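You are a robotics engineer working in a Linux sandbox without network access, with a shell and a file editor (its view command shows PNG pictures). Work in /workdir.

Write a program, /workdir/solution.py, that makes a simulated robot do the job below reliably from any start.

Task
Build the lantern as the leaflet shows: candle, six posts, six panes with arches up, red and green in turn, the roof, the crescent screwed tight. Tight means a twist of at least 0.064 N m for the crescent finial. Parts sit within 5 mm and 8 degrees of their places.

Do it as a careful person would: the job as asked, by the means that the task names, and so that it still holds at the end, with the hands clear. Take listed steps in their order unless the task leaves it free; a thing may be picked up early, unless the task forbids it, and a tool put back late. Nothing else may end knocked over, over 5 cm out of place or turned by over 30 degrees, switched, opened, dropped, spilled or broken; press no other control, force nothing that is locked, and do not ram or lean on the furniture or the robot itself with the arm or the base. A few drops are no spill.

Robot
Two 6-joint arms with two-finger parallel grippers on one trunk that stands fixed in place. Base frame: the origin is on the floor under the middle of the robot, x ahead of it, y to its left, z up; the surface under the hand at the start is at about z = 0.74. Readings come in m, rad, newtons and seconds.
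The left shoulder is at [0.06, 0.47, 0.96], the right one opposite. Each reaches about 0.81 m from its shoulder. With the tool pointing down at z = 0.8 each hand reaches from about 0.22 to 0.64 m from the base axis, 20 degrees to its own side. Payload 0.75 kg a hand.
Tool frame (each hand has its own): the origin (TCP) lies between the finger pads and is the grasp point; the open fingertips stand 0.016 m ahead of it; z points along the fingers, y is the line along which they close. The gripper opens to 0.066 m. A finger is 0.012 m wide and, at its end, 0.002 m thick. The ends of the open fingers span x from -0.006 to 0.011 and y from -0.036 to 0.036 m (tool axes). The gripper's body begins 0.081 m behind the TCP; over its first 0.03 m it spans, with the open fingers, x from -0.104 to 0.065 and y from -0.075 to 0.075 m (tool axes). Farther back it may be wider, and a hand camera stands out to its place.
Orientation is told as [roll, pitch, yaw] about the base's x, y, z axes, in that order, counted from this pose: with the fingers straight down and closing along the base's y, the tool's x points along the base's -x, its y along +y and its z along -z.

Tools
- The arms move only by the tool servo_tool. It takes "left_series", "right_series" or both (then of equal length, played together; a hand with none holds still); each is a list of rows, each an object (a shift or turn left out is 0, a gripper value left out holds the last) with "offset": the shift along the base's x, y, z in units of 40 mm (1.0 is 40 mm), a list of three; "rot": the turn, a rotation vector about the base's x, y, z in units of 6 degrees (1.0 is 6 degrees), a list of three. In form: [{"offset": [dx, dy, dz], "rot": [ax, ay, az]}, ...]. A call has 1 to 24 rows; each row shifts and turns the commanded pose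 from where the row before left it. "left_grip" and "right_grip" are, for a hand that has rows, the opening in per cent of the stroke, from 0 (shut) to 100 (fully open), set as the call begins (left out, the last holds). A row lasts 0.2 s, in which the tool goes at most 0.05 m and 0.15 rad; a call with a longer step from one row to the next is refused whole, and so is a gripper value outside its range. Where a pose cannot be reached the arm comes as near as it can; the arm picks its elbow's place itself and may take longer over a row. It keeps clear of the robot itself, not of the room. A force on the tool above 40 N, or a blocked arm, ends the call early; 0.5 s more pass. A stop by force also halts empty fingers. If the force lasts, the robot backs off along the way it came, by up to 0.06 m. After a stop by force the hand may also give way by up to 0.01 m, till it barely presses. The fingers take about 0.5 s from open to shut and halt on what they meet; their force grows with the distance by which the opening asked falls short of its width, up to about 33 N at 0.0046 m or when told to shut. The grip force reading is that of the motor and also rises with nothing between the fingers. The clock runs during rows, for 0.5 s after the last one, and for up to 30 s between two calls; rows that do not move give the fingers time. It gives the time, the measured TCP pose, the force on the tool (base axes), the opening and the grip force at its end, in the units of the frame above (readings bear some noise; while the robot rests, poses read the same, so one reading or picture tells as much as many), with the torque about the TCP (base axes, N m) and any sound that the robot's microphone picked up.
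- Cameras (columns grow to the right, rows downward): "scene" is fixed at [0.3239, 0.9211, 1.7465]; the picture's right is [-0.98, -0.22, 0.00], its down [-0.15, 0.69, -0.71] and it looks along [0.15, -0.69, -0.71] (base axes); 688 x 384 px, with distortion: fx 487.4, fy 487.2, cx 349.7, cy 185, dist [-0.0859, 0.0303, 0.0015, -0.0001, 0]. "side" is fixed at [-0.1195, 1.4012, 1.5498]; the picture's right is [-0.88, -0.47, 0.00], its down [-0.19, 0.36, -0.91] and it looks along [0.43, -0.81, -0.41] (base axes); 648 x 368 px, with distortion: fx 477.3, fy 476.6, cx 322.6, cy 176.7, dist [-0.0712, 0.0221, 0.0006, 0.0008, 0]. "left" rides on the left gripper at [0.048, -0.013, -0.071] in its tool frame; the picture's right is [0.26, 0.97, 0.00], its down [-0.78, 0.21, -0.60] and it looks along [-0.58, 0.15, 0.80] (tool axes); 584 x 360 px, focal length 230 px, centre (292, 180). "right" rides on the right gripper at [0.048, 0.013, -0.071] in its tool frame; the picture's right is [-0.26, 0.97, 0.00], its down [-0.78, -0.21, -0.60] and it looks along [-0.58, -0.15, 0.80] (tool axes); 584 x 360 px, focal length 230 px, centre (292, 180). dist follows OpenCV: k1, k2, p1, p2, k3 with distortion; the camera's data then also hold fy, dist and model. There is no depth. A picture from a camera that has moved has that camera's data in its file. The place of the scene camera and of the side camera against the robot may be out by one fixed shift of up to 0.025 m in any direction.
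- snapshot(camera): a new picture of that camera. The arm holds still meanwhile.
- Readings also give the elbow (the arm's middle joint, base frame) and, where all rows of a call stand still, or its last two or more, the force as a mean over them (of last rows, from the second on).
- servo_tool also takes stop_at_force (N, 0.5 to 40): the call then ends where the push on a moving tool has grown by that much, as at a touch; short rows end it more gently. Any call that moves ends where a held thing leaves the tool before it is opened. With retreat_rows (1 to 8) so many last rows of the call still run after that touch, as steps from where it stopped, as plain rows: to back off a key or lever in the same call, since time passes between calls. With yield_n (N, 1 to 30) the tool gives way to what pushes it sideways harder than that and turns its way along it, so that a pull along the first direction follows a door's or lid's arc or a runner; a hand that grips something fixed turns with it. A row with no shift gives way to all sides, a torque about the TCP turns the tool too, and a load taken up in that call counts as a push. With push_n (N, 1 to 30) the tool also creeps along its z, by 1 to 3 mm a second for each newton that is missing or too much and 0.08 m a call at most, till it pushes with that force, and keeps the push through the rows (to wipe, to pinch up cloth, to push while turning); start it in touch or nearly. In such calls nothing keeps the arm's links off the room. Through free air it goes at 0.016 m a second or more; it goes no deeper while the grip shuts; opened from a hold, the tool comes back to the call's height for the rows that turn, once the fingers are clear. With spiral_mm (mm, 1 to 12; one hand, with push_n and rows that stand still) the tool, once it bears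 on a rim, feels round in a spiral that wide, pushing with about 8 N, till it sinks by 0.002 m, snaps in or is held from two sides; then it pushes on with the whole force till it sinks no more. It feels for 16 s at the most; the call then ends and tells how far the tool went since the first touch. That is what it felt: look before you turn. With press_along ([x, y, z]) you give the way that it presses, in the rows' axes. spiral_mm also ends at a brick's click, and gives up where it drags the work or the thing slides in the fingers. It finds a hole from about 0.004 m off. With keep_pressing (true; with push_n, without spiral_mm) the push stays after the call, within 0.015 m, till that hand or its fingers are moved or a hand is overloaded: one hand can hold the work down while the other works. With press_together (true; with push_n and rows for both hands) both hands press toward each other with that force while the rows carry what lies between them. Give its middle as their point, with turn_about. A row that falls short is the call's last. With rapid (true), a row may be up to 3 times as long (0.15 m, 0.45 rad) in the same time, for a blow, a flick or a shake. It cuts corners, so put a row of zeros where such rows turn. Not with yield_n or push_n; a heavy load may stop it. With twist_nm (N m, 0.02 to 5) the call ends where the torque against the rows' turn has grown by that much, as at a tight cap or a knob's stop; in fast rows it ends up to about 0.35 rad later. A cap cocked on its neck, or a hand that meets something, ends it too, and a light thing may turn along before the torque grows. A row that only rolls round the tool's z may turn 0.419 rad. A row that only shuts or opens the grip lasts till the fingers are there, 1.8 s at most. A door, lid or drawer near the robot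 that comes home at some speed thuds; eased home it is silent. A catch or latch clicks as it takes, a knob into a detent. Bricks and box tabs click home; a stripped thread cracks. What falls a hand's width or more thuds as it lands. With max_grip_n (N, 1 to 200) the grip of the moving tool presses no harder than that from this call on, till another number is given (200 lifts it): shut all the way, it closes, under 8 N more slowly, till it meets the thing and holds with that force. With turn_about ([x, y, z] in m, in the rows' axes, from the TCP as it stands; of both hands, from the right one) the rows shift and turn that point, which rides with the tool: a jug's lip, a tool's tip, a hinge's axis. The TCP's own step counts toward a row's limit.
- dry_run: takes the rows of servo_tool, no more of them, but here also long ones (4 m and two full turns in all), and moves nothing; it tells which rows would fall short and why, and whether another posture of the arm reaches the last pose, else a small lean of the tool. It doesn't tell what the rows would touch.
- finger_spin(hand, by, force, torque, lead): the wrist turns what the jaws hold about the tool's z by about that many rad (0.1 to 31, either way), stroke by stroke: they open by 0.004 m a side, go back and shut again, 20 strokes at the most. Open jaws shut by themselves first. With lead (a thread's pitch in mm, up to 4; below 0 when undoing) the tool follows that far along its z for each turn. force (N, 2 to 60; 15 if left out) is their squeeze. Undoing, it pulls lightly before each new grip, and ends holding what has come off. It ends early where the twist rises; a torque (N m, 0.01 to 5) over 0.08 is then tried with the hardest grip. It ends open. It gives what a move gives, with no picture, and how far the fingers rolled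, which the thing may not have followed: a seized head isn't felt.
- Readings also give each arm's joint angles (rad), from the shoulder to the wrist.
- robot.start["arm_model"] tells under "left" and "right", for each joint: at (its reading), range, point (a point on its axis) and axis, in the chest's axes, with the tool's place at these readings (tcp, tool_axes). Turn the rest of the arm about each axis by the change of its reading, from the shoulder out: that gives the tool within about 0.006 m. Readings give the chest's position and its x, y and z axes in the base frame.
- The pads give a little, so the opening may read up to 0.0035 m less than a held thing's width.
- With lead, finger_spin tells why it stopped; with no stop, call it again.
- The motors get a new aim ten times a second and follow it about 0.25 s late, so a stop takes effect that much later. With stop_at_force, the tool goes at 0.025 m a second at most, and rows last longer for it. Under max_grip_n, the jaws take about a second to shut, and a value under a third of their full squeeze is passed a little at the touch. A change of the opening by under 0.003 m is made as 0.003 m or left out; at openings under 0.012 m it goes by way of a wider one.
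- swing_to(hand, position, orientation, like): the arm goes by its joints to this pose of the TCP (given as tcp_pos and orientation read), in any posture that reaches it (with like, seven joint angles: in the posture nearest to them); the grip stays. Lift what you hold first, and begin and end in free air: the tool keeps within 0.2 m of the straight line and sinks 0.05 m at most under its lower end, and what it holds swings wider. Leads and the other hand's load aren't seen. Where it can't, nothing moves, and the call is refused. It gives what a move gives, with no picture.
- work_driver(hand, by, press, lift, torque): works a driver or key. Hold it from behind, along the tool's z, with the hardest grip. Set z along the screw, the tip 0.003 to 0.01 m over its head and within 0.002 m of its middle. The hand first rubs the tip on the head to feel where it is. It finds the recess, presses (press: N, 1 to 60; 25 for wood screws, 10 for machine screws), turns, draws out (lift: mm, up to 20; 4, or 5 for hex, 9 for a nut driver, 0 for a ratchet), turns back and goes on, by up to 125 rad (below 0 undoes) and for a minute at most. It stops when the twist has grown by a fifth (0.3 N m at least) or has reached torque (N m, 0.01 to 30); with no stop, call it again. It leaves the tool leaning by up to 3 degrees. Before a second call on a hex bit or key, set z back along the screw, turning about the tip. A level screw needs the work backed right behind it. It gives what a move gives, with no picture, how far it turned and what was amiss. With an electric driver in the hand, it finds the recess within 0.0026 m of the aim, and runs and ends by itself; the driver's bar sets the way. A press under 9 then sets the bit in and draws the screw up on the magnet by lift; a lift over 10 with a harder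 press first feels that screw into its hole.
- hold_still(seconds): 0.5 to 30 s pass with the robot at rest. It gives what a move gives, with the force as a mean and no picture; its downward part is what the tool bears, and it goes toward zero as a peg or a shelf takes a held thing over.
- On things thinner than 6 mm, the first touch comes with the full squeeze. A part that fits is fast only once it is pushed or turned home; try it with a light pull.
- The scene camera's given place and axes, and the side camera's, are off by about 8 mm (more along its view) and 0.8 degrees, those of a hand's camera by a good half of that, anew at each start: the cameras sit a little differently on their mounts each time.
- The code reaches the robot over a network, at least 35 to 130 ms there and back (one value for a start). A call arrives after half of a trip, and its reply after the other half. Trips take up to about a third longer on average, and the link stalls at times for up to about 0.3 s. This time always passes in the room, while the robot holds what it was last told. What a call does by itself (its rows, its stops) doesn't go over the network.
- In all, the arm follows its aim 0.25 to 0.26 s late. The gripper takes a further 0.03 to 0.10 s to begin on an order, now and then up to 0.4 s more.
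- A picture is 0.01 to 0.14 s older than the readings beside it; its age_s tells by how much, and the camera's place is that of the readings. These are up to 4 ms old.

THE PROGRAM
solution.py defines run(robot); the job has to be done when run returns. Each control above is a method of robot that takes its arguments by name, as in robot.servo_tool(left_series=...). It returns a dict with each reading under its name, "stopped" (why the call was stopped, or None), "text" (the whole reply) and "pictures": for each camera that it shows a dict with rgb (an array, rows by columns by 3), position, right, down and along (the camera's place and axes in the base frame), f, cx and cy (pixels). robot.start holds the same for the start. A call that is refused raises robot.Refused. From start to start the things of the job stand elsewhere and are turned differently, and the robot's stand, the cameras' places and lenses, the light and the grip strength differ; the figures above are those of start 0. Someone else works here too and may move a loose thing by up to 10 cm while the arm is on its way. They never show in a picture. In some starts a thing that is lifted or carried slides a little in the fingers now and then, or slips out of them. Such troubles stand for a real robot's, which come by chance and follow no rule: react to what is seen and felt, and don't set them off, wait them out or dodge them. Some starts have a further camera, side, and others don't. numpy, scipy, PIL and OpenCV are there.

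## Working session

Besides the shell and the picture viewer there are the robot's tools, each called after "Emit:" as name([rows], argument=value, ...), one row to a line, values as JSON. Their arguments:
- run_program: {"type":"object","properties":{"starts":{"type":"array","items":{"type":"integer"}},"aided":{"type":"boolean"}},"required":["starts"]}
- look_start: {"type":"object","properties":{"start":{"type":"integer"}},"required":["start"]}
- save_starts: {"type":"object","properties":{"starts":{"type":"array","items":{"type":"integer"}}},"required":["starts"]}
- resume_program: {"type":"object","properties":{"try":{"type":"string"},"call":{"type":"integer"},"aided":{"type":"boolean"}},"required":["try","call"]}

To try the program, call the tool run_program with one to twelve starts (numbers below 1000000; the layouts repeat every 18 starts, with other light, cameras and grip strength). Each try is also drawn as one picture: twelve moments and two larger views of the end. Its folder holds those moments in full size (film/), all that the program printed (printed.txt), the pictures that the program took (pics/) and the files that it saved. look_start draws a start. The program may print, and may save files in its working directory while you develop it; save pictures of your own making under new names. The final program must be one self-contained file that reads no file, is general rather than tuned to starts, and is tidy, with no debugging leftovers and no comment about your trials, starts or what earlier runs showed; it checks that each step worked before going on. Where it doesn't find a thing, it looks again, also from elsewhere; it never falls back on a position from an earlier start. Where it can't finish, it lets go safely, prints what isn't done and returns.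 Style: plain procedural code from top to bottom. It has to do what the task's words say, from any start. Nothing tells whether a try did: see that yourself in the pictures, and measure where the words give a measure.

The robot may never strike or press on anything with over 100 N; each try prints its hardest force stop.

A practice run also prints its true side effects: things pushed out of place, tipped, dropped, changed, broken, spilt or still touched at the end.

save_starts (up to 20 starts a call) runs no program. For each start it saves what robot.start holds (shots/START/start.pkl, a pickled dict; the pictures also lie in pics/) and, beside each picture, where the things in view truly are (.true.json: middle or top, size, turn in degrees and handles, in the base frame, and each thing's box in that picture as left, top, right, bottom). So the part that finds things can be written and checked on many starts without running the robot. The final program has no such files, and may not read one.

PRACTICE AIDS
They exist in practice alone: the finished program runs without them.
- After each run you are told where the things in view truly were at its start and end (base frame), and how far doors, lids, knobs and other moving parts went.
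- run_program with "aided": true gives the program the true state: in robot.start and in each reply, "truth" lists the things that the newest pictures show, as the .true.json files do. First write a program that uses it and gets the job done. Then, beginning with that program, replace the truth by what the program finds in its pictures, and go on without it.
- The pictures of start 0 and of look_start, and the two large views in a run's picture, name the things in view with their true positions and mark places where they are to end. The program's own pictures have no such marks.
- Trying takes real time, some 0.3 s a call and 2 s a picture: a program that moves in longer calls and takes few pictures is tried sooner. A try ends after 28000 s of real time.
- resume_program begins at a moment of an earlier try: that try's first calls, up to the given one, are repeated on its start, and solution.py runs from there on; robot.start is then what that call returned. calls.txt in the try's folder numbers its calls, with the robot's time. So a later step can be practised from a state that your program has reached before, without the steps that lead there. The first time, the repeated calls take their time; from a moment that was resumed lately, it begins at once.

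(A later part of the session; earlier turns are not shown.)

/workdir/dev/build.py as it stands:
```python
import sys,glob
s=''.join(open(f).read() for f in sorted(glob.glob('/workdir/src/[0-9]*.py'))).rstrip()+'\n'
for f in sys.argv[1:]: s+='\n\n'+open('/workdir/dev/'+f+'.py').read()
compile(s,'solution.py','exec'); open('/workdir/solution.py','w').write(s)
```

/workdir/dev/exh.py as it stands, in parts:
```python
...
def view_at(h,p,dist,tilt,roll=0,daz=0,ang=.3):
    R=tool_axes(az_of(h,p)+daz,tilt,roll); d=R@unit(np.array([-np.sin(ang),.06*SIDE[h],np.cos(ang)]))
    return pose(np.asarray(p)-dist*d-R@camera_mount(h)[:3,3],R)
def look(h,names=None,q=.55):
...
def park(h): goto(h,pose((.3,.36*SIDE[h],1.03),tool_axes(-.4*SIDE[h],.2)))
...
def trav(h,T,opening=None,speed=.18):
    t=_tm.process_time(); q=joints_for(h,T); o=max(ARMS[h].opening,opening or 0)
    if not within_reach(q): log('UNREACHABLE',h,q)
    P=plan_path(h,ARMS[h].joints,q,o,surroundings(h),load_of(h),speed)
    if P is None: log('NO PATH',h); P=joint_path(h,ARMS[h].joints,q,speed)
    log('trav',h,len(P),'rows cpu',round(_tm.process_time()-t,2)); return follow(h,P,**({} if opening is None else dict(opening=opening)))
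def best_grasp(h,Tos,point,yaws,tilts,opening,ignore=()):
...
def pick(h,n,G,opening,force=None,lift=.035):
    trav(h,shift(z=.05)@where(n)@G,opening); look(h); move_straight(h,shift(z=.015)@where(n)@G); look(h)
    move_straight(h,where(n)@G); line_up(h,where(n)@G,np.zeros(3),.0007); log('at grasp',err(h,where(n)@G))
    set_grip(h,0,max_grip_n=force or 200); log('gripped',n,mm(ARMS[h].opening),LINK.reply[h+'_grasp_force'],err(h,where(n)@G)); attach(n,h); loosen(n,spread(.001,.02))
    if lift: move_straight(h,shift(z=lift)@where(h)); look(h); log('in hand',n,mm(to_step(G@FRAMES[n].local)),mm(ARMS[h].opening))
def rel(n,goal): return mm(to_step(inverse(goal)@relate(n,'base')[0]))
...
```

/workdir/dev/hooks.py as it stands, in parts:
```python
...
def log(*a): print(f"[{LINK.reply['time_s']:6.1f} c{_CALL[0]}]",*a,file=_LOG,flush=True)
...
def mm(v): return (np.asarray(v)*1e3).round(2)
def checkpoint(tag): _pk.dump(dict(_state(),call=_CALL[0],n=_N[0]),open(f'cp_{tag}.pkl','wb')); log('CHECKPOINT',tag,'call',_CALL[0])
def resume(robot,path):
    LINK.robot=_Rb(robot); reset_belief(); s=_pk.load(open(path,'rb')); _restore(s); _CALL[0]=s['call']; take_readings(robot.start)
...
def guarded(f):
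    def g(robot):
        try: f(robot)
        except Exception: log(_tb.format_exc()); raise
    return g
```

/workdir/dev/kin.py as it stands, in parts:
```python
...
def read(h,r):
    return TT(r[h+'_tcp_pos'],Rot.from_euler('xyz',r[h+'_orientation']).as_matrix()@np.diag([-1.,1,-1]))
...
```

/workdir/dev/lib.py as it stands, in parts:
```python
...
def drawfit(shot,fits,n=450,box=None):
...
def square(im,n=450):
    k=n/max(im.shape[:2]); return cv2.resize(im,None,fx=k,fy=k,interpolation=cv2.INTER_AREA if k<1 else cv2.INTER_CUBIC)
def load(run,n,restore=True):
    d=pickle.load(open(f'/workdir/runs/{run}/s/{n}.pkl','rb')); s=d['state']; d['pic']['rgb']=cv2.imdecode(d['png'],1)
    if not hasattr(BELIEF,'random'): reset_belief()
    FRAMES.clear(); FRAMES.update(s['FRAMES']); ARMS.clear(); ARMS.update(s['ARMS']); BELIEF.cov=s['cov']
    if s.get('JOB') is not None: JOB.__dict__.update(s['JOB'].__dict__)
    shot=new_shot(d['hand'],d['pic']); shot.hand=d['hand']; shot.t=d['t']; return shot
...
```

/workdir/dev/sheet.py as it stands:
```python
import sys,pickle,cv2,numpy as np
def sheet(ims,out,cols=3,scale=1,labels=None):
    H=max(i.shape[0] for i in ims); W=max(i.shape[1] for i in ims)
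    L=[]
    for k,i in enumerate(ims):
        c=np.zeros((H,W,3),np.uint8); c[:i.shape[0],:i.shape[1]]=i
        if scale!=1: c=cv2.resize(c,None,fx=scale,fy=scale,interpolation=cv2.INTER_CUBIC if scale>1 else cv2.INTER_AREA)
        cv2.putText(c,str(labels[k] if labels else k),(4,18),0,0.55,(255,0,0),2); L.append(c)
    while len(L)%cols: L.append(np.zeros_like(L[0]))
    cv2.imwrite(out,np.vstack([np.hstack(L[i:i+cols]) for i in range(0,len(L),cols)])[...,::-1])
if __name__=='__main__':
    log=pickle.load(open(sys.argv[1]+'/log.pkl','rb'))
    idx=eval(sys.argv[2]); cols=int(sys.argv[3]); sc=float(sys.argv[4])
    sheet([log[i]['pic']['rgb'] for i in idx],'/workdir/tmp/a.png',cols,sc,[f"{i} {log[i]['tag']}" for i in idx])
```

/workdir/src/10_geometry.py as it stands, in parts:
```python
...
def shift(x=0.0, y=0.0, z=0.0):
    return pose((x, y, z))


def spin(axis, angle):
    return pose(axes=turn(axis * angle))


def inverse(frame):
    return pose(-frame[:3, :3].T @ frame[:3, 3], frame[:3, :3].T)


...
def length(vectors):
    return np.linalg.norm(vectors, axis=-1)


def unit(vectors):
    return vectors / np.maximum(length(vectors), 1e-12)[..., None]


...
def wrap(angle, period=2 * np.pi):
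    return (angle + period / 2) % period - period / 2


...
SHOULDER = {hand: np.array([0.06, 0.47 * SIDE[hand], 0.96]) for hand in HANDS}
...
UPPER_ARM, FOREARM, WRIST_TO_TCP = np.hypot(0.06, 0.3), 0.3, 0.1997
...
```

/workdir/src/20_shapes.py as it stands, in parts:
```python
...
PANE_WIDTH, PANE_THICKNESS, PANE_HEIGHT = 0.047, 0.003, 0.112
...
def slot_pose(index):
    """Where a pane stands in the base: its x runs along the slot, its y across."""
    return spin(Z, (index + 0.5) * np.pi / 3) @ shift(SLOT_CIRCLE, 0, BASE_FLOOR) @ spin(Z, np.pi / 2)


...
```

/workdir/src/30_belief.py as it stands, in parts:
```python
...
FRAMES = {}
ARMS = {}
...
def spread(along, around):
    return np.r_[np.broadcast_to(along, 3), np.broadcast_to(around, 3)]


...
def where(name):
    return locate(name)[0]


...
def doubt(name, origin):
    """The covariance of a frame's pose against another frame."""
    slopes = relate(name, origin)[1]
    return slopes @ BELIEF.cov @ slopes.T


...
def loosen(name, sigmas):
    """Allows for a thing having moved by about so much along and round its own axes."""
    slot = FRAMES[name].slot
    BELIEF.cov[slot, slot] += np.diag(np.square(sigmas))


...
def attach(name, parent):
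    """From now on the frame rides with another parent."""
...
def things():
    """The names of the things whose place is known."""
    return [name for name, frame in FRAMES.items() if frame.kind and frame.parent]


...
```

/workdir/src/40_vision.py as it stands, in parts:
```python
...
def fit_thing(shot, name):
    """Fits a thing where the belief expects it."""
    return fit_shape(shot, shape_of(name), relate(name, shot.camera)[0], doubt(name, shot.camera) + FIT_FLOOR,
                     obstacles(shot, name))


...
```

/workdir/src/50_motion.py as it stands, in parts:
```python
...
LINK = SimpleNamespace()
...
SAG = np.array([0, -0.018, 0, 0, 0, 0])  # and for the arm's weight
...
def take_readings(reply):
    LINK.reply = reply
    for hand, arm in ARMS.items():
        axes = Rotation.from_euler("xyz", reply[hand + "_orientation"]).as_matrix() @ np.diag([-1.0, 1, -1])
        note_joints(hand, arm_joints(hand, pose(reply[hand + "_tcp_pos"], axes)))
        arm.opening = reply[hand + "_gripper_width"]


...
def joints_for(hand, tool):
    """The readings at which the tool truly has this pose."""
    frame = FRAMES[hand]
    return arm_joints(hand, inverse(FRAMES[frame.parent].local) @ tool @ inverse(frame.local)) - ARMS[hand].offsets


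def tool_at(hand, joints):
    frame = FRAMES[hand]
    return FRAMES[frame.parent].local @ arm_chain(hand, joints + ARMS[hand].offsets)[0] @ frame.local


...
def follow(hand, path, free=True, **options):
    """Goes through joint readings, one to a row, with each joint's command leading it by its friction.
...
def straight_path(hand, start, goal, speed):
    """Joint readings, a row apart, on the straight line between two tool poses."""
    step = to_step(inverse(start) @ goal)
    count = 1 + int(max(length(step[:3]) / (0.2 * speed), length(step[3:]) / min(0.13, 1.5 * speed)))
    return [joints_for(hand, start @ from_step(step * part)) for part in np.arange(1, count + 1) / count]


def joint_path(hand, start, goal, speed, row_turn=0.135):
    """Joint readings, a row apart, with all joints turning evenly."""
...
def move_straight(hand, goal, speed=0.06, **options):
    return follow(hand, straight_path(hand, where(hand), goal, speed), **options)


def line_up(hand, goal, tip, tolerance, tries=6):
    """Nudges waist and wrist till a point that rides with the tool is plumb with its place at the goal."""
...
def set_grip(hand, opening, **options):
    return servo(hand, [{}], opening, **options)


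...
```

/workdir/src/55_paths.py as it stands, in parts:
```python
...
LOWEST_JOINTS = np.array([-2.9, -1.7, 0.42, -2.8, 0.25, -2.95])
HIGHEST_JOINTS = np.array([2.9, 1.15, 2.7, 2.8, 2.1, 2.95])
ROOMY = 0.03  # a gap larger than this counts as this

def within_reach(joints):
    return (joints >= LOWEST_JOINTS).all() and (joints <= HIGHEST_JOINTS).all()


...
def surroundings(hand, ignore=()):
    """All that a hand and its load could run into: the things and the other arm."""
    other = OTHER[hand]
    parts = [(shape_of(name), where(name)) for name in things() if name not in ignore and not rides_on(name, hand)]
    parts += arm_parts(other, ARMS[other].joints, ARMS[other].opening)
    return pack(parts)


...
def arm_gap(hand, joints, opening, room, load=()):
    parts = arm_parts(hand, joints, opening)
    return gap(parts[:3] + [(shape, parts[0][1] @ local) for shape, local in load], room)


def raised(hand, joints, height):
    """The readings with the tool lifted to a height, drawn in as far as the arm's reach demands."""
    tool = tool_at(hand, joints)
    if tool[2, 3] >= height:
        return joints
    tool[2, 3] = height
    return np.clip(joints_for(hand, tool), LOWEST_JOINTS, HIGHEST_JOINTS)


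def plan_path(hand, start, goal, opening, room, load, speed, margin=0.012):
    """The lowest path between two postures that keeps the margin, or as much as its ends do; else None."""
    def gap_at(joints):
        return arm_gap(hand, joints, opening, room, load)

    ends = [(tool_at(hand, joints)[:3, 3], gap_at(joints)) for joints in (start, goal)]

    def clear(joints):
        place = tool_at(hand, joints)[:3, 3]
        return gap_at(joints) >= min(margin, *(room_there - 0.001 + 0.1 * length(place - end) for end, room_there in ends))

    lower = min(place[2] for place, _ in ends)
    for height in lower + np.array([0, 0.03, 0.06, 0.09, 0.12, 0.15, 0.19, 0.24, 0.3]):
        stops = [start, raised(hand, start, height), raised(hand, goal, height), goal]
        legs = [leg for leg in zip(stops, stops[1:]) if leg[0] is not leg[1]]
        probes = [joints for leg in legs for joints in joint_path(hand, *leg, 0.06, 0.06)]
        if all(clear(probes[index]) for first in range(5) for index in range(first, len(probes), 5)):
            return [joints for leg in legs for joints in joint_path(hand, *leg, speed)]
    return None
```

View /tmp/lay.png

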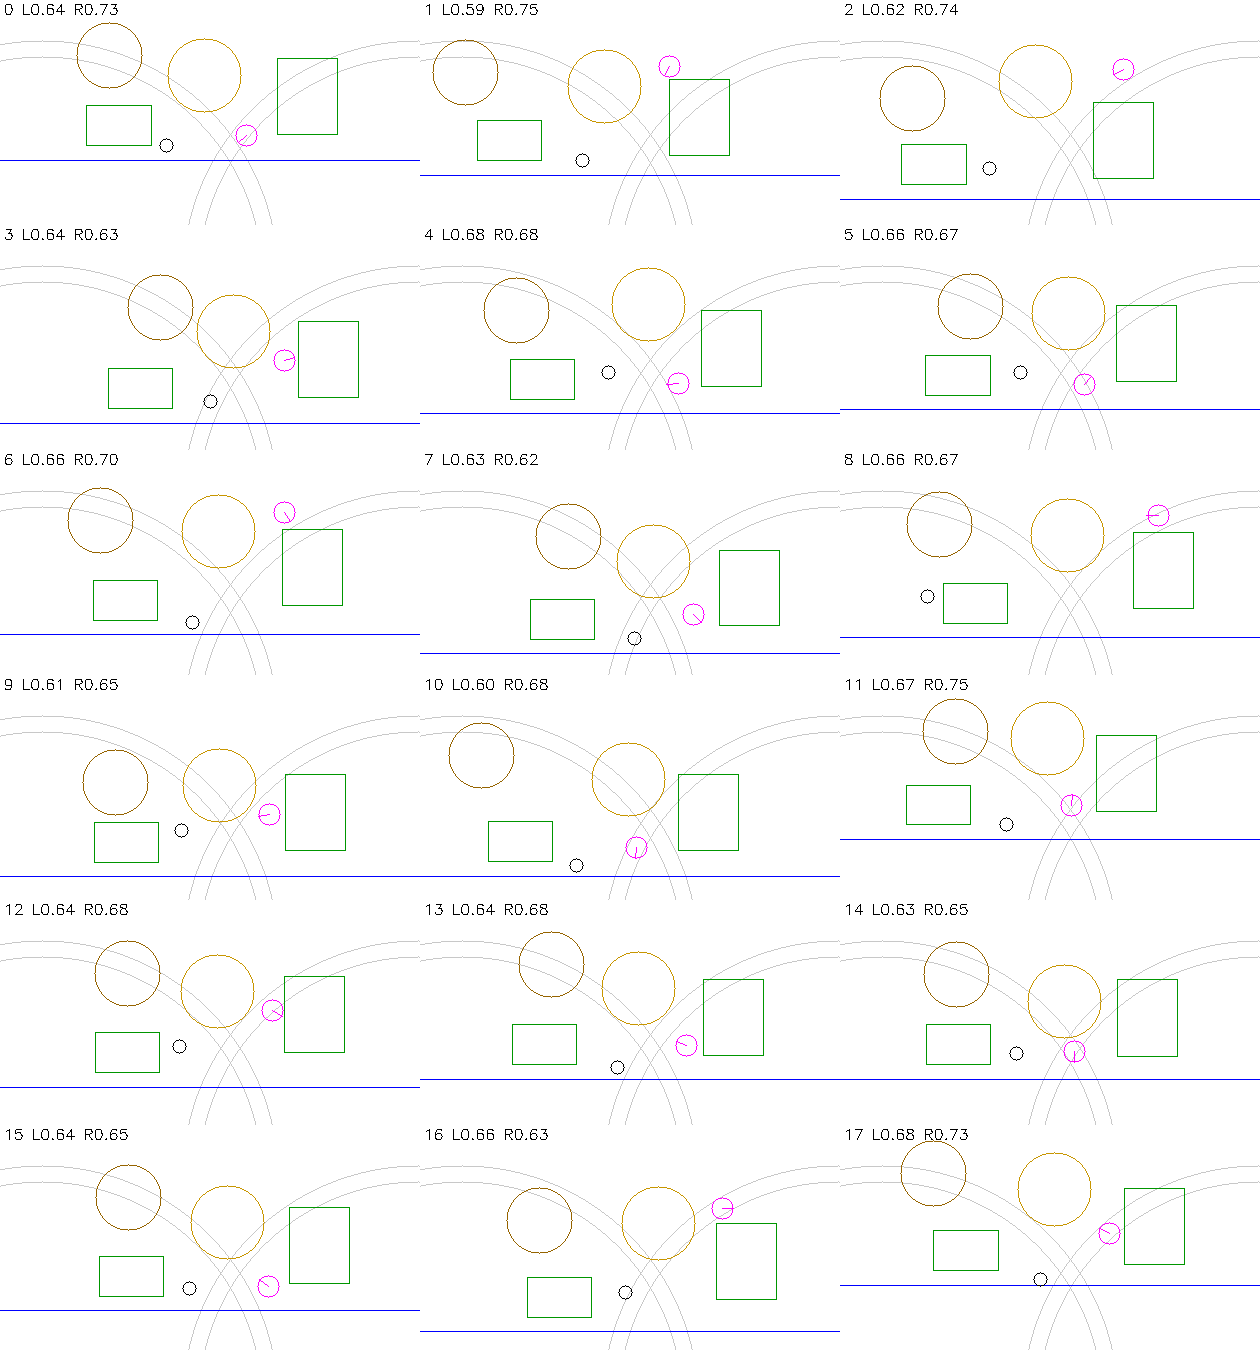

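```bash
cd /workdir; python3 - <<'E'
import re
s=open('src/55_paths.py').read()
a=s.index('def raised'); b=s.index('def plan_path')
s=s[:a]+'''def raised(hand, joints, height):
    """The readings with the tool lifted to a height, drawn in as far as the arm's reach demands."""
    tool = tool_at(hand, joints)
    if tool[2, 3] >= height:
        return joints
    tool[2, 3] = height
    wrist = tool[:3, 3] - WRIST_TO_TCP * tool[:3, 2] - SHOULDER[hand]
    tool[:2, 3] -= unit(wrist[:2]) * max(0, length(wrist[:2]) - np.sqrt(LONGEST_REACH ** 2 - wrist[2] ** 2))
    return np.clip(joints_for(hand, tool), LOWEST_JOINTS, HIGHEST_JOINTS)


'''+s[b:]
s=s.replace('ROOMY = 0.03','LONGEST_REACH = 0.598  # from the shoulder to the wrist\nROOMY = 0.03')
open('src/55_paths.py','w').write(s)
E
cat > dev/e4.py <<'E'
def observer(h,p,azs=(0,),dist=.2):
    for t in (.7,.6,.5,.4,.3):
        T=view_at(h,p,dist,t); q=joints_for(h,T)
        if within_reach(q): return T
def run(robot):
    resume(robot,'/workdir/runs/010_start3/cp_d.pkl'); h='right'; A=ARMS[h]
    fl=lambda q:np.r_[q[:3],wrap(q[3]+np.pi),-q[4],wrap(q[5]+np.pi)]
    A.joints=fl(A.joints); A.aim=fl(A.aim); A.sag=SAG.copy(); park('right')
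    for n in things():
        if FRAMES[n].parent=='base': loosen(n,spread(.001,.01))
    loosen('pane rack',spread((.002,.002,0),(0,0,.01)))
    B=where('base'); trav('left',observer('left',B[:3,3]+.05*Z,dist=.26)); look('left')
    order=sorted(range(6),key=lambda k:-length((B@slot_pose(k))[:2,3]-SHOULDER[h][:2]))
    for k,off in zip(order,((0,0),(0,0),(0,.001),(.0015,0),(0,-.002),(0,.003))):
        kind=('red pane','green pane')[k%2]
        n=min([n for n in things() if FRAMES[n].kind==kind and FRAMES[n].parent=='pane rack'],key=lambda n:-where(n)[1,3]+.1*where(n)[0,3])
        best=None; room=surroundings(h)
        for flip in (0,np.pi):
            goal=slot_pose(k)@spin(Z,flip)
            for side in (0,np.pi):
                for lean in np.arange(-.9,.91,.1):
                    G=spin(Z,side)@shift(0,0,PANE_HEIGHT-.006)@spin(Y,np.pi+lean)@shift(-.003,0,0); c=abs(lean)*(1 if lean<0 else 1)
                    for To in (where(n),where('base')@goal):
                        q=joints_for(h,To@G); q2=joints_for(h,shift(z=.04)@To@G)
                        if not(within_reach(q) and within_reach(q2)): c=1e9; break
                        c+=.05*abs(q[5])+.1*abs(q[3])+1000*max(0,.004-arm_gap(h,q,.018,room))+2*max(0,.6-q2[2])
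                    if best is None or c<best[0]: best=(c,G,goal,lean,side,flip)
        c,G,goal,*r=best; log('PANE',n,'slot',k,c,r,off)
        if c>1e8: continue
        pick(h,n,G,.018,lift=.03)
        o='left'; T=lambda z:where('base')@goal@shift(*off,z)@inverse(FRAMES[n].local)
        trav(h,T(.045),speed=.1); loosen(n,spread(.0005,.01)); look(h); look(o); log('hover0',rel(n,goal)); move_straight(h,T(.024)); look(h); look(o)
        line_up(h,T(.024),FRAMES[n].local[:3,3],.0004); look(h); log('hover',n,rel(n,goal),mm(np.sqrt(np.diag(doubt(n,'base')))))
        for z in (.017,.009,-.002):
            d=T(z)[2,3]-where(h)[2,3]; follow(h,straight_path(h,where(h),shift(z=d)@where(h),.04),free=False); log(' pushed',mm(z),rel(n,goal),LINK.reply[h+'_ft_force'],mm(ARMS[h].opening))
        loosen(n,spread(.002,.02)); look(o); look(h); log(' seen',rel(n,goal))
        set_grip(h,.018); attach(n,'base'); loosen(n,spread(.002,.02)); move_straight(h,shift(z=.035)@where(h)); look(o); look(h); log(' left',rel(n,goal),mm(FRAMES['base'].local[:3,3]))
        checkpoint(f'e{k}')
run=guarded(run)
E
python3 dev/build.py hooks exh e4 && echo ok
```

```text
ok
```

Emit:
resume_program(try="010_start3", call=227)

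```text
start 3: the program ran to its end; ended at 430 s after 201 calls; force stops 10, the hardest at 62 N; side effects: none; picture: runs/011_start3/film.png
truly, at the start (base frame, m): lantern base middle [0.483, -0.008, 0.768], turned -91.0 degrees; battery candle middle [0.309, 0.048, 0.785], turned 37.0 degrees; brass post middle [0.312, 0.284, 0.817], turned -91.0 degrees; red pane middle [0.339, -0.203, 0.816], turned -91.0 degrees; brass post middle [0.311, 0.224, 0.817], turned -91.0 degrees; green pane middle [0.414, -0.204, 0.816], turned -91.0 degrees; brass post middle [0.31, 0.164, 0.817], turned -91.0 degrees; red pane middle [0.489, -0.205, 0.816], turned -91.0 degrees; brass post middle [0.372, 0.284, 0.817], turned -91.0 degrees; green pane middle [0.338, -0.288, 0.816], turned -91.0 degrees; brass post middle [0.371, 0.224, 0.817], turned -91.0 degrees; red pane middle [0.413, -0.289, 0.816], turned -91.0 degrees; brass post middle [0.37, 0.164, 0.817], turned -91.0 degrees; green pane middle [0.488, -0.29, 0.816], turned -91.0 degrees; lantern roof middle [0.544, 0.173, 0.796], turned -180.0 degrees; crescent finial middle [0.412, -0.135, 0.761], turned 14.0 degrees
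truly, at the end (base frame, m): lantern base middle [0.37, 0.008, 0.768], turned -88.0 degrees; battery candle middle [0.369, 0.009, 0.799], turned 40.0 degrees; brass post middle [0.368, 0.076, 0.821], turned -124.0 degrees; red pane middle [0.257, -0.39, 0.761], turned 137.0 degrees; brass post middle [0.31, 0.04, 0.821], turned -124.0 degrees; green pane middle [0.423, -0.449, 0.763], turned -164.0 degrees; brass post middle [0.313, -0.028, 0.821], turned -125.0 degrees; red pane middle [0.384, -0.571, 0.743], turned 156.0 degrees; brass post middle [0.428, 0.044, 0.821], turned -124.0 degrees; green pane middle [0.291, -0.305, 0.783], turned -170.0 degrees; brass post middle [0.431, -0.024, 0.821], turned -124.0 degrees; red pane middle [0.298, -0.399, 0.816], turned -139.0 degrees; brass post middle [0.373, -0.06, 0.821], turned -125.0 degrees; green pane middle [0.352, -0.657, 0.741], turned 178.0 degrees; lantern roof middle [0.542, 0.173, 0.796], turned -180.0 degrees; crescent finial middle [0.41, -0.135, 0.761], turned 14.0 degrees
```

```bash
cd /workdir; cut -c1-200 runs/011_start3/log.txt | head -40
```

```text
[ 253.8 c228] trav left 5 rows cpu 0.02
[ 255.6 c230] shot 1 left pane rack:0.63/149/1.9 base:0.68/387/1.5 roof:0.71/374/1.5 pane 0:0.73/42/1.1 pane 3:0.72/87/3.5 pane 5:0.70/97/1.9 post 0:0.81/60/1.5 post 1:X0.22/61/0.5 post 2:0.66/60/1.2 
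[ 255.6 c230] PANE pane 3 slot 2 1000000000.0 [np.float64(-0.9), 0, 0] (0, 0)
[ 255.6 c230] PANE pane 4 slot 1 0.39056804546176566 [np.float64(0.19999999999999962), 0, 3.141592653589793] (0, 0)
[ 255.6 c230] trav right 38 rows cpu 0.06
[ 258.5 c233] shot 2 right pane rack:X0.81/80/6.2 base:0.77/385/3.0 roof:0.80/111/1.4 post rack:0.76/195/0.9 pane 3:X0.45/99/1.1 pane 5:0.65/47/5.3 post 0:0.66/49/0.8 post 1:0.92/53/1.1 post 3:0.66/55
[ 260.5 c236] shot 3 right pane rack:0.85/74/5.6 base:0.79/365/4.7 roof:0.79/129/1.1 post rack:0.72/195/1.2 pane 3:X0.44/98/0.6 pane 4:X0.55/68/4.9 pane 5:0.56/32/1.0 post 0:0.68/52/0.3 post 1:0.91/53
[ 267.2 c244] at grasp [-123.74   46.18   25.63 1047.64 -190.2  -994.2 ]
[ 268.2 c245] gripped pane 4 0.0 24.6 [-124.22   45.83   25.32 1047.67 -187.88 -997.29]
[ 269.0 c247] shot 4 right pane rack:X0.46/27/1.6 base:0.79/420/1.0 roof:0.78/128/0.7 post rack:0.76/194/0.6 pane 1:X0.54/32/0.2 pane 2:0.60/33/0.4 pane 3:X0.29/98/1.4 post 0:0.74/53/0.6 post 1:0.93/5
[ 269.0 c247] in hand pane 4 [ -33.42 -146.13   -9.79  208.78 1007.91 1034.21] 0.0
[ 269.0 c247] UNREACHABLE right [ 0.75  1.22  0.19 -0.22  2.52 -3.05]
[ 269.0 c247] NO PATH right
[ 269.0 c247] trav right 33 rows cpu 0.05
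[ 273.5 c251] shot 5 right pane rack:X0.18/12/0.2 base:X0.31/197/2.9 roof:X0.35/102/0.7 pane 3:X0.32/36/1.0 post 3:X0.30/40/3.3 post 4:X0.34/28/0.7 post 5:X0.12/15/0.7 candle:X0.22/72/0.5 crescent:X0.
[ 273.5 c252] shot 6 left pane rack:X0.23/157/0.7 base:0.68/395/1.2 roof:0.72/373/0.8 pane 0:X0.20/72/1.9 pane 3:X0.21/89/1.2 pane 5:X0.24/92/0.8 post 0:0.78/60/0.8 post 1:X0.27/64/0.9 post 2:0.63/60/
[ 273.5 c252] hover0 [ 249.96   34.37  -58.21 -199.93  246.87 2982.07]
[ 276.1 c255] shot 7 right pane rack:X0.18/19/0.4 base:X0.32/305/3.7 roof:X0.27/19/0.2 post rack:X0.37/57/1.1 pane 2:X0.34/30/1.2 pane 3:X0.23/28/1.5 pane 5:X0.33/31/0.5 post 2:X0.23/18/0.6 post 3:X0.
[ 276.1 c256] shot 8 left pane rack:X0.20/161/0.8 base:0.67/392/1.3 roof:0.71/373/1.0 pane 0:X0.19/72/1.3 pane 3:X0.15/91/0.3 pane 4:X0.42/75/3.8 pane 5:X0.27/87/0.9 post 0:0.78/60/0.7 post 1:X0.29/65
[ 281.5 c263] shot 9 right base:X0.33/294/1.7 post rack:X0.28/49/1.6 pane 3:X0.16/25/0.3 post 0:X0.14/19/1.1 post 3:X0.42/21/0.2 candle:X0.25/45/1.8 crescent:X0.22/108/0.9
[ 281.5 c263] hover pane 4 [  241.03    42.63   -52.23   439.79  -144.14 -3046.91] [ 1.45  1.42  1.36 22.88 23.27 22.96]
[ 282.5 c264]  pushed 17.0 [  240.83    42.61   -52.32   439.81  -143.52 -3045.02] [1.7, 4.5, -1.3] 0.0
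[ 283.4 c265]  pushed 9.0 [  240.59    43.88   -51.22   436.88  -145.06 -3050.25] [-6.3, -5.2, 0.2] 0.0
[ 284.1 c266]  pushed -2.0 [  238.44    48.02   -49.88   428.81  -141.99 -3054.89] [-8.8, -5.7, 2.1] 0.0
[ 284.1 c267] shot 10 left pane rack:X0.21/157/0.8 base:0.69/396/1.3 roof:0.72/371/0.8 pane 0:X0.20/67/1.2 pane 3:X0.16/92/0.2 pane 4:X0.35/100/2.6 pane 5:X0.36/70/0.8 post 0:0.82/60/0.6 post 1:X0.25/
[ 284.1 c268] shot 11 right base:X0.34/294/2.1 post rack:X0.27/61/1.7 pane 3:X0.29/21/1.4 post 0:X0.03/14/0.1 post 3:X0.40/23/0.3 candle:X0.27/73/2.6 crescent:X0.20/115/1.3
[ 284.1 c268]  seen [  238.47    48.01   -49.87   428.87  -141.89 -3054.93]
[ 287.3 c271] shot 12 left pane rack:X0.22/157/0.4 base:0.68/391/0.8 roof:0.72/368/1.4 pane 0:X0.10/62/0.4 pane 3:X0.43/91/2.3 pane 4:X0.31/103/3.0 pane 5:X0.36/66/0.7 post 0:0.81/60/0.8 post 1:X0.19/
[ 287.3 c272] shot 13 right pane rack:X0.05/31/0.3 base:X0.32/238/2.1 post rack:X0.29/60/1.3 pane 3:X0.16/39/0.5 pane 4:X0.15/16/0.2 post 0:X0.08/13/0.0 post 3:X0.40/19/0.4 candle:X0.24/67/2.1 crescen
[ 287.3 c272]  left [  236.72    47.32   -49.44   428.79  -140.24 -3055.44] [-78.02   8.03   0.25]
[ 287.3 c272] CHECKPOINT e1 call 272
[ 287.3 c272] PANE pane 0 slot 3 3.4201457291415114 [np.float64(-0.9), 0, 3.141592653589793] (0, 0.001)
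[ 287.3 c272] trav right 16 rows cpu 0.04
[ 289.6 c275] shot 14 right pane rack:X0.17/32/0.5 base:X0.34/244/1.6 post rack:X0.26/61/1.6 pane 3:X0.24/39/0.6 pane 4:X0.12/15/0.1 post 2:X0.41/12/0.4 post 3:X0.38/20/0.4 candle:X0.26/81/3.0 crescen
[ 291.5 c278] shot 15 right pane rack:X0.11/33/0.3 base:X0.32/248/2.1 post rack:X0.28/60/1.2 pane 3:X0.21/39/0.8 pane 4:X0.09/17/0.7 post 2:X0.54/14/2.6 post 3:X0.37/23/1.7 candle:X0.25/85/2.7 crescen
[ 298.1 c286] at grasp [  33.79  138.52  -34.73 -315.53  324.06 -900.75]
[ 299.1 c287] gripped pane 0 0.0 25.3 [  38.69  128.46  -36.77 -321.78  320.93 -916.97]
[ 300.0 c289] shot 16 right base:X0.30/276/3.3 pane 3:X0.20/18/0.5 post 3:X0.21/19/0.2 candle:X0.35/44/1.1 crescent:X0.26/37/2.6
[ 300.0 c289] in hand pane 0 [ -67.29  -94.16    9.83 -309.26 -347.52  911.57] 0.0
[ 300.0 c289] UNREACHABLE right [ 1.07  1.24  0.19 -0.46  1.57  1.43]
```

View /workdir/runs/011_start3/film.png

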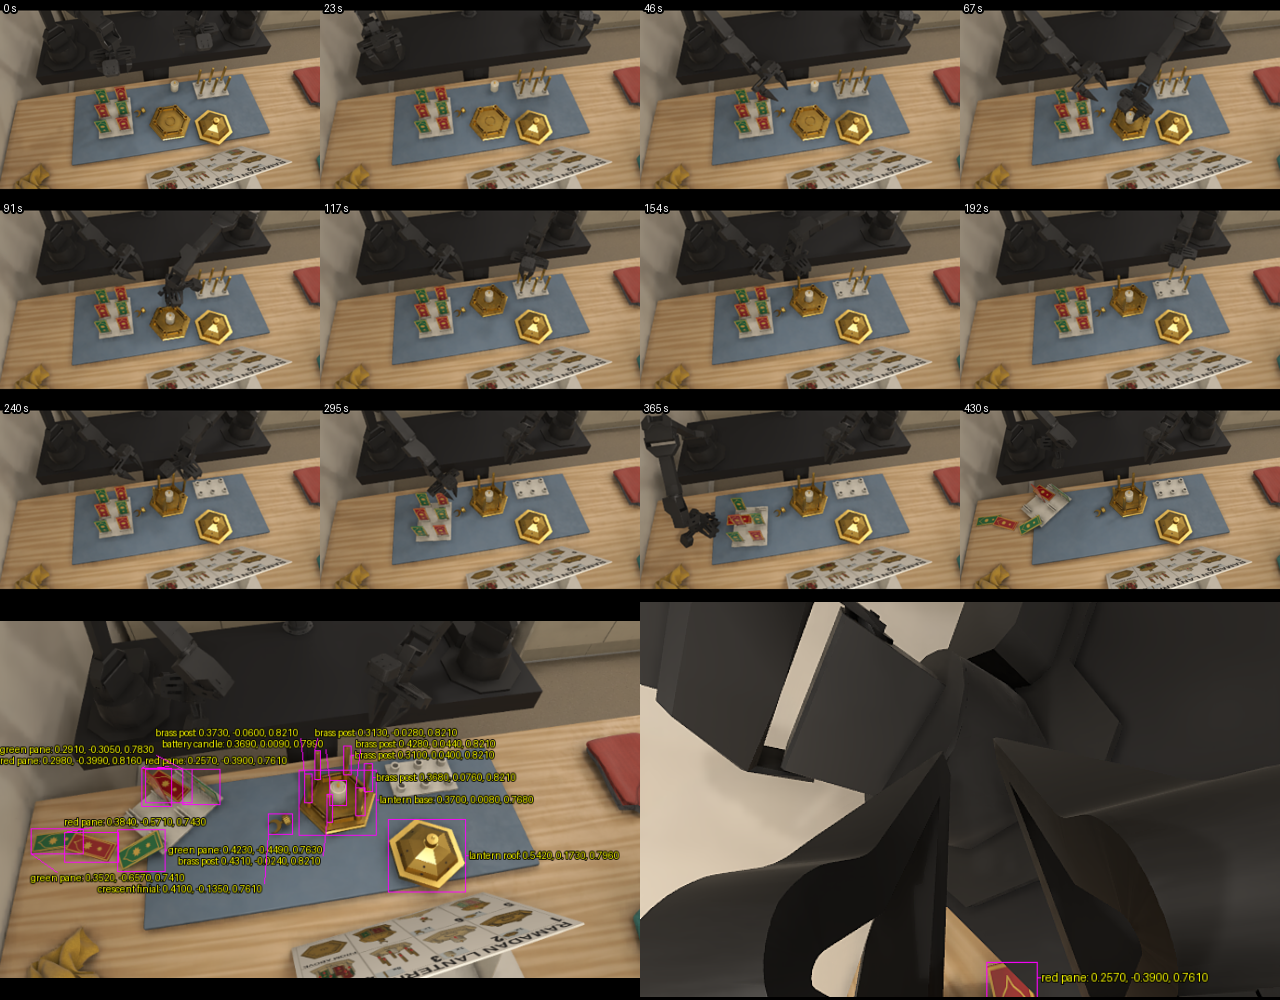

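```bash
cd /workdir; cat > dev/e5.py <<'E'
def run(robot):
    resume(robot,'/workdir/runs/010_start3/cp_d.pkl'); h='right'; A=ARMS[h]
    log(robot.start['right_joint angles'],A.joints,robot.start['left_joint angles'],ARMS['left'].joints)
    r=LINK.robot.swing_to(hand=h,position=[.28,-.3,1.04],orientation=[0,0,0],like=[.6,.3,0,1.3,0,1.5,.6,][:7]); take_readings(r); log(r['text'][:1500]); log(r['right_joint angles'],A.joints)
    A.sag=SAG.copy(); A.aim=A.joints+SAG
    r=LINK.robot.servo_tool(right_series=[{}]); take_readings(r); log(r['right_joint angles'],A.joints,r['right_tcp_pos'])
    r=LINK.robot.servo_tool(right_series=[{'offset':[0,0,.01]}]); take_readings(r); log(r['right_joint angles'],A.joints,r['right_tcp_pos'])
    park('right'); log(LINK.reply['right_joint angles'],A.joints,A.aim,LINK.reply['right_tcp_pos']); checkpoint('d')
run=guarded(run)
E
python3 dev/build.py hooks exh e5 && python3 -c "
import pickle;s=pickle.load(open('shots/3/start.pkl','rb'));print([(j['range']) for j in s['arm_model']['right']['joints']] if 'joints' in s['arm_model']['right'] else s['arm_model']['right'])"
```

```text
{'at': [0.72815, 0.21049, 0.0, 1.4659, -0.00035, 1.47707, 0.72606], 'range': [[-3.05433, 3.05433], [-1.81514, 1.22173], [0.0, 0.0], [0.03491, 3.10669], [-3.05433, 3.05433], [-1.8326, 2.19911], [-3.05433, 3.05433]], 'point': [[0.06, -0.47, -0.0481], [0.06, -0.47, 0.0], [0.06, -0.47, 0.0], [0.1502, -0.3895, 0.2809], [0.2987, -0.2572, 0.2598], [0.3729, -0.191, 0.2493], [0.372, -0.1918, 0.1446]], 'axis': [[0.0, 0.0, 1.0], [-0.6655, 0.7464, 0.0], [0.0, 0.0, 0.0], [-0.6655, 0.7464, 0.0], [0.7422, 0.6618, -0.1054], [-0.6656, 0.7463, -0.0003], [-0.0086, -0.0082, -0.9999]], 'slides': [False, False, False, False, False, False, False], 'tcp': [0.3713, -0.1926, 0.0496], 'tool_axes':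 [[-1.0, -0.0014, 0.0078], [-0.0014, 1.0, -0.0081], [-0.0078, -0.0082, -0.9999]]}
```

Emit:
resume_program(try="010_start3", call=227)

```text
start 3: the program ran to its end; ended at 260 s after 4 calls; force stops 0; side effects: none; picture: runs/012_start3/film.png
truly, at the start (base frame, m): lantern base middle [0.483, -0.008, 0.768], turned -91.0 degrees; battery candle middle [0.309, 0.048, 0.785], turned 37.0 degrees; brass post middle [0.312, 0.284, 0.817], turned -91.0 degrees; red pane middle [0.339, -0.203, 0.816], turned -91.0 degrees; brass post middle [0.311, 0.224, 0.817], turned -91.0 degrees; green pane middle [0.414, -0.204, 0.816], turned -91.0 degrees; brass post middle [0.31, 0.164, 0.817], turned -91.0 degrees; red pane middle [0.489, -0.205, 0.816], turned -91.0 degrees; brass post middle [0.372, 0.284, 0.817], turned -91.0 degrees; green pane middle [0.338, -0.288, 0.816], turned -91.0 degrees; brass post middle [0.371, 0.224, 0.817], turned -91.0 degrees; red pane middle [0.413, -0.289, 0.816], turned -91.0 degrees; brass post middle [0.37, 0.164, 0.817], turned -91.0 degrees; green pane middle [0.488, -0.29, 0.816], turned -91.0 degrees; lantern roof middle [0.544, 0.173, 0.796], turned -180.0 degrees; crescent finial middle [0.412, -0.135, 0.761], turned 14.0 degrees
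truly, at the end (base frame, m): lantern base middle [0.37, 0.008, 0.768], turned -88.0 degrees; battery candle middle [0.369, 0.009, 0.799], turned 40.0 degrees; brass post middle [0.368, 0.076, 0.821], turned -124.0 degrees; red pane middle [0.337, -0.203, 0.816], turned -91.0 degrees; brass post middle [0.31, 0.04, 0.821], turned -124.0 degrees; green pane middle [0.412, -0.204, 0.816], turned -91.0 degrees; brass post middle [0.313, -0.028, 0.821], turned -125.0 degrees; red pane middle [0.488, -0.205, 0.816], turned -91.0 degrees; brass post middle [0.428, 0.044, 0.821], turned -124.0 degrees; green pane middle [0.336, -0.288, 0.816], turned -91.0 degrees; brass post middle [0.43, -0.023, 0.821], turned -124.0 degrees; red pane middle [0.411, -0.289, 0.816], turned -91.0 degrees; brass post middle [0.373, -0.06, 0.821], turned -125.0 degrees; green pane middle [0.487, -0.29, 0.816], turned -91.0 degrees; lantern roof middle [0.542, 0.173, 0.796], turned -180.0 degrees; crescent finial middle [0.41, -0.134, 0.761], turned 14.0 degrees
```

```bash
cd /workdir; cat runs/012_start3/log.txt | cut -c1-600
```

```text
[ 252.6 c227] [1.045, 0.143, 0.0, 2.478, -3.07, 0.389, -3.053] [ 1.05  0.14  2.48 -3.07  0.39 -3.05] [0.925, 0.604, 0.0, 1.199, -0.023, 1.349, -0.213] [-0.92  0.6   1.2   0.02  1.35  0.21]
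[ 256.8 c228] time_s: 256.8
left_tcp_pos: [0.3706, 0.0655, 0.907]
left_orientation: [0.019, 0.008, -1.144]
left_ft_force: [2.3, -3.6, -3.9]
left_moment: [-0.12, -0.14, 0.03]
left_gripper_width: 0.0246
left_grasp_force: 0.0
left_joint angles: [0.925, 0.6, 0.0, 1.196, -0.023, 1.351, -0.215]
left_elbow: [0.1919, 0.295, 1.174]
right_tcp_pos: [0.2796, -0.3002, 1.0289]
right_orientation: [-0.024, 0.024, 0.007]
right_ft_force: [0.7, 0.8, -5.8]
right_moment: [0.09, -0.28, 0.03]
right_gripper_width: 0.0661
right_grasp_force: 0.0
right_joint angles: [0.661, -0.239, 0.0, 1.934, -0.005, 1.482, 0.654]
right_elbow: [0.0499, -0.4778, 1.2661]
chest position: [-0.0, -0.0001, 0.9601]
chest axes: [[1.0, 0.0, 0.0], [0.0, 1.0, 0.0], [0.0, 0.0, 1.0]]
[ 256.8 c228] [0.661, -0.239, 0.0, 1.934, -0.005, 1.482, 0.654] [ 0.66 -0.24  1.94 -0.    1.48  0.65]
[ 257.6 c229] [0.661, -0.239, 0.0, 1.934, -0.003, 1.482, 0.654] [ 0.66 -0.24  1.93 -0.    1.48  0.65] [0.2796, -0.3001, 1.0293]
[ 258.4 c230] [0.661, -0.241, 0.0, 1.932, -0.003, 1.482, 0.654] [ 0.66 -0.24  1.93 -0.01  1.48  0.66] [0.2798, -0.3002, 1.0294]
[ 260.0 c231] [0.414, -0.438, 0.0, 2.079, 0.005, 1.316, -0.002] [ 0.41 -0.44  2.08  0.01  1.32 -0.  ] [ 0.42 -0.46  2.11 -0.01  1.29  0.  ] [0.3001, -0.3635, 1.0397]
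[ 260.0 c231] CHECKPOINT d call 231
```

```bash
cd /workdir; python3 - <<'E'
s=open('dev/e4.py').read()
s=s.replace("010_start3/cp_d","012_start3/cp_d")
a=s.index("    fl=lambda"); b=s.index("    for n in things()")
s=s[:a]+s[b:]
open('dev/e4.py','w').write(s)
s=open('dev/exh.py').read()
s=s.replace("log('UNREACHABLE',h,q)","raise Exception('UNREACHABLE')").replace("log('NO PATH',h); P=joint_path(h,ARMS[h].joints,q,speed)","raise Exception('NO PATH')")
s=s.replace("return follow(h,P,**({} if opening is None else dict(opening=opening)))","r=follow(h,P,**({} if opening is None else dict(opening=opening))); assert np.abs(ARMS[h].joints-q).max()<.1,(ARMS[h].joints,q)")
s=s.replace("attach(n,h); loosen(n,spread(.001,.02))","assert ARMS[h].opening>.0008; attach(n,h); loosen(n,spread(.001,.02))")
open('dev/exh.py','w').write(s)
E
python3 dev/build.py hooks exh e4 && echo ok
```

```text
ok
```

Emit:
resume_program(try="012_start3", call=231)

```text
start 3: the program crashed; ended at 274 s after 13 calls; force stops 0; side effects: lantern pane1 is still touched; picture: runs/013_start3/film.png
truly, at the start (base frame, m): lantern base middle [0.483, -0.008, 0.768], turned -91.0 degrees; battery candle middle [0.309, 0.048, 0.785], turned 37.0 degrees; brass post middle [0.312, 0.284, 0.817], turned -91.0 degrees; red pane middle [0.339, -0.203, 0.816], turned -91.0 degrees; brass post middle [0.311, 0.224, 0.817], turned -91.0 degrees; green pane middle [0.414, -0.204, 0.816], turned -91.0 degrees; brass post middle [0.31, 0.164, 0.817], turned -91.0 degrees; red pane middle [0.489, -0.205, 0.816], turned -91.0 degrees; brass post middle [0.372, 0.284, 0.817], turned -91.0 degrees; green pane middle [0.338, -0.288, 0.816], turned -91.0 degrees; brass post middle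 [0.371, 0.224, 0.817], turned -91.0 degrees; red pane middle [0.413, -0.289, 0.816], turned -91.0 degrees; brass post middle [0.37, 0.164, 0.817], turned -91.0 degrees; green pane middle [0.488, -0.29, 0.816], turned -91.0 degrees; lantern roof middle [0.544, 0.173, 0.796], turned -180.0 degrees; crescent finial middle [0.412, -0.135, 0.761], turned 14.0 degrees
truly, at the end (base frame, m): lantern base middle [0.37, 0.008, 0.768], turned -88.0 degrees; battery candle middle [0.369, 0.009, 0.799], turned 40.0 degrees; brass post middle [0.368, 0.076, 0.821], turned -124.0 degrees; red pane middle [0.336, -0.203, 0.816], turned -91.0 degrees; brass post middle [0.31, 0.04, 0.821], turned -124.0 degrees; green pane middle [0.412, -0.205, 0.843], turned -89.0 degrees; brass post middle [0.313, -0.028, 0.821], turned -125.0 degrees; red pane middle [0.488, -0.205, 0.816], turned -91.0 degrees; brass post middle [0.428, 0.044, 0.821], turned -124.0 degrees; green pane middle [0.335, -0.288, 0.816], turned -91.0 degrees; brass post middle [0.43, -0.023, 0.821], turned -124.0 degrees; red pane middle [0.411, -0.289, 0.816], turned -91.0 degrees; brass post middle [0.373, -0.06, 0.821], turned -125.0 degrees; green pane middle [0.487, -0.29, 0.816], turned -91.0 degrees; lantern roof middle [0.542, 0.173, 0.796], turned -180.0 degrees; crescent finial middle [0.41, -0.134, 0.761], turned 14.0 degrees
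Traceback (most recent call last):
  File "solution.py", line 989, in g
    try: f(robot)
         ~^^^^^^^
  File "solution.py", line 1078, in run
    trav(h,T(.045),speed=.1); loosen(n,spread(.0005,.01)); look(h); look(o); log('hover0',rel(n,goal)); move_straight(h,T(.024)); look(h); look(o)
    ~~~~^^^^^^^^^^^^^^^^^^^^
  File "solution.py", line 1020, in trav
    if P is None: raise Exception('NO PATH')
                  ^^^^^^^^^^^^^^^^^^^^^^^^^^
Exception: NO PATH
```

```bash
cd /workdir; python3 - <<'E'
import re
for l in open('runs/013_start3/log.txt'):
    if ' shot ' in l: l=' '.join(l.split()[:5])+' '+' '.join(re.findall(r'(?:pane \d|base):\S+',l))+'\n'
    print(l[:220],end='')
E
```

```text
[ 260.0 c231] trav left 5 rows cpu 0.02
[ 261.8 c233] shot 1 base:0.68/393/1.5 pane 0:0.75/69/1.7 pane 3:0.73/87/3.3 pane 5:0.70/97/2.1
[ 261.8 c233] PANE pane 3 slot 2 1000000000.0 [np.float64(-0.9), 0, 0] (0, 0)
[ 261.8 c233] PANE pane 4 slot 1 0.3904495254539868 [np.float64(0.19999999999999962), 0, 3.141592653589793] (0, 0)
[ 261.8 c233] trav right 10 rows cpu 0.01
[ 265.2 c235] shot 2 base:0.81/169/1.2 pane 2:X0.41/78/2.8 pane 3:X0.51/132/5.2 pane 4:0.58/85/3.9 pane 5:X0.20/104/2.3
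[ 266.9 c237] shot 3 base:0.80/176/1.0 pane 2:X0.28/64/1.0 pane 3:X0.47/120/4.3 pane 4:X0.48/77/1.6 pane 5:X0.28/122/2.1
[ 271.4 c241] at grasp [ 0.13  0.36 -2.48  3.34 -3.68  7.63]
[ 272.4 c242] gripped pane 4 2.0 33.4 [-0.07  0.26 -2.59  3.5  -4.52  0.83]
[ 273.8 c244] shot 4 pane 2:X0.34/72/1.1 pane 3:X0.51/127/4.4 pane 4:0.76/40/1.3 pane 5:X0.25/135/2.3
[ 273.8 c244] in hand pane 4 [ 0.08  1.46  2.53 12.54  2.67 -6.03] 1.7
[ 273.8 c244] Traceback (most recent call last):
  File "solution.py", line 989, in g
    try: f(robot)
         ~^^^^^^^
  File "solution.py", line 1078, in run
    trav(h,T(.045),speed=.1); loosen(n,spread(.0005,.01)); look(h); look(o); log('hover0',rel(n,goal)); move_straight(h,T(.024)); look(h); look(o)
    ~~~~^^^^^^^^^^^^^^^^^^^^
  File "solution.py", line 1020, in trav
    if P is None: raise Exception('NO PATH')
                  ^^^^^^^^^^^^^^^^^^^^^^^^^^
Exception: NO PATH
```

```bash
cd /workdir; cat > dev/show.py <<'E'
"""show.py run n:name,name ... -> /tmp/s.png ; fits anew from the saved belief"""
exec(open('/workdir/dev/lib.py').read())
run=sys.argv[1]; ims=[]; N=int(os.environ.get('N',420))
for a in sys.argv[2:]:
    n,_,names=a.partition(':'); shot=load(run,int(n)); raw=names.endswith('!'); names=names.rstrip('!')
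    if not names: ims.append(square(shot.rgb,N)); continue
    fits=[fit_thing(shot,k) for k in names.split(',')]; print(n,[None if f is None else (round(f.quality,2),len(f.trust),round(f.surprise,1),(f.step*1e3).round(1)) for f in fits])
    u=np.vstack([f.edges.pixels for f in fits if f is not None]+[np.zeros((0,2))])
    if not len(u): ims.append(square(shot.rgb,N)); continue
    c=(u.min(0)+u.max(0))/2; r=(u.max(0)-u.min(0)).max()/2+12; box=np.r_[np.maximum(c-r,0),np.minimum(c+r,shot.size)]
    ims.append(drawfit(shot,[] if raw else fits,N,box))
k=max(1,1300//N); H=[max(i.shape[0] for i in ims[j:j+k]) for j in range(0,len(ims),k)]; out=np.zeros((sum(H),N*min(k,len(ims))+2,3),np.uint8)
for i,im in enumerate(ims): y=sum(H[:i//k]); out[y:y+im.shape[0],i%k*N:i%k*N+im.shape[1]]=im
cv2.imwrite('/tmp/s.png',out[...,::-1])
E
python3 dev/show.py 013_start3 2 "2:pane 4,pane 3,pane 5" "3:pane 4" "3:pane 4!" "4:pane 4" "4:pane 4!"
```

```text
2 [(np.float64(0.58), 85, np.float64(3.7), array([ 2.4,  2.7,  0.2,  7.2, -0.8, 12.3])), (np.float64(0.37), 134, np.float64(2.1), array([ 1.9,  0.2,  0.2,  0.3, -2.8,  2.5])), (np.float64(0.15), 123, np.float64(0.7), array([-0.6, -0.1, -0.1, -0.6,  0.6, -2.2]))]
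3 [(np.float64(0.47), 77, np.float64(1.1), array([ 0.1, -0.2,  0.1, -2.3,  2. ,  3.3]))]
3 [(np.float64(0.48), 77, np.float64(2.1), array([-0.2, -0.3,  0. , -5.7,  3.6,  6. ]))]
4 [(np.float64(0.76), 40, np.float64(1.3), array([ 0.7,  1.2,  0.2,  8.3,  1.6, -0.9]))]
4 [(np.float64(0.76), 40, np.float64(1.3), array([ 0.7,  1.2, -0.1,  8. , -0.8, -5.4]))]
```

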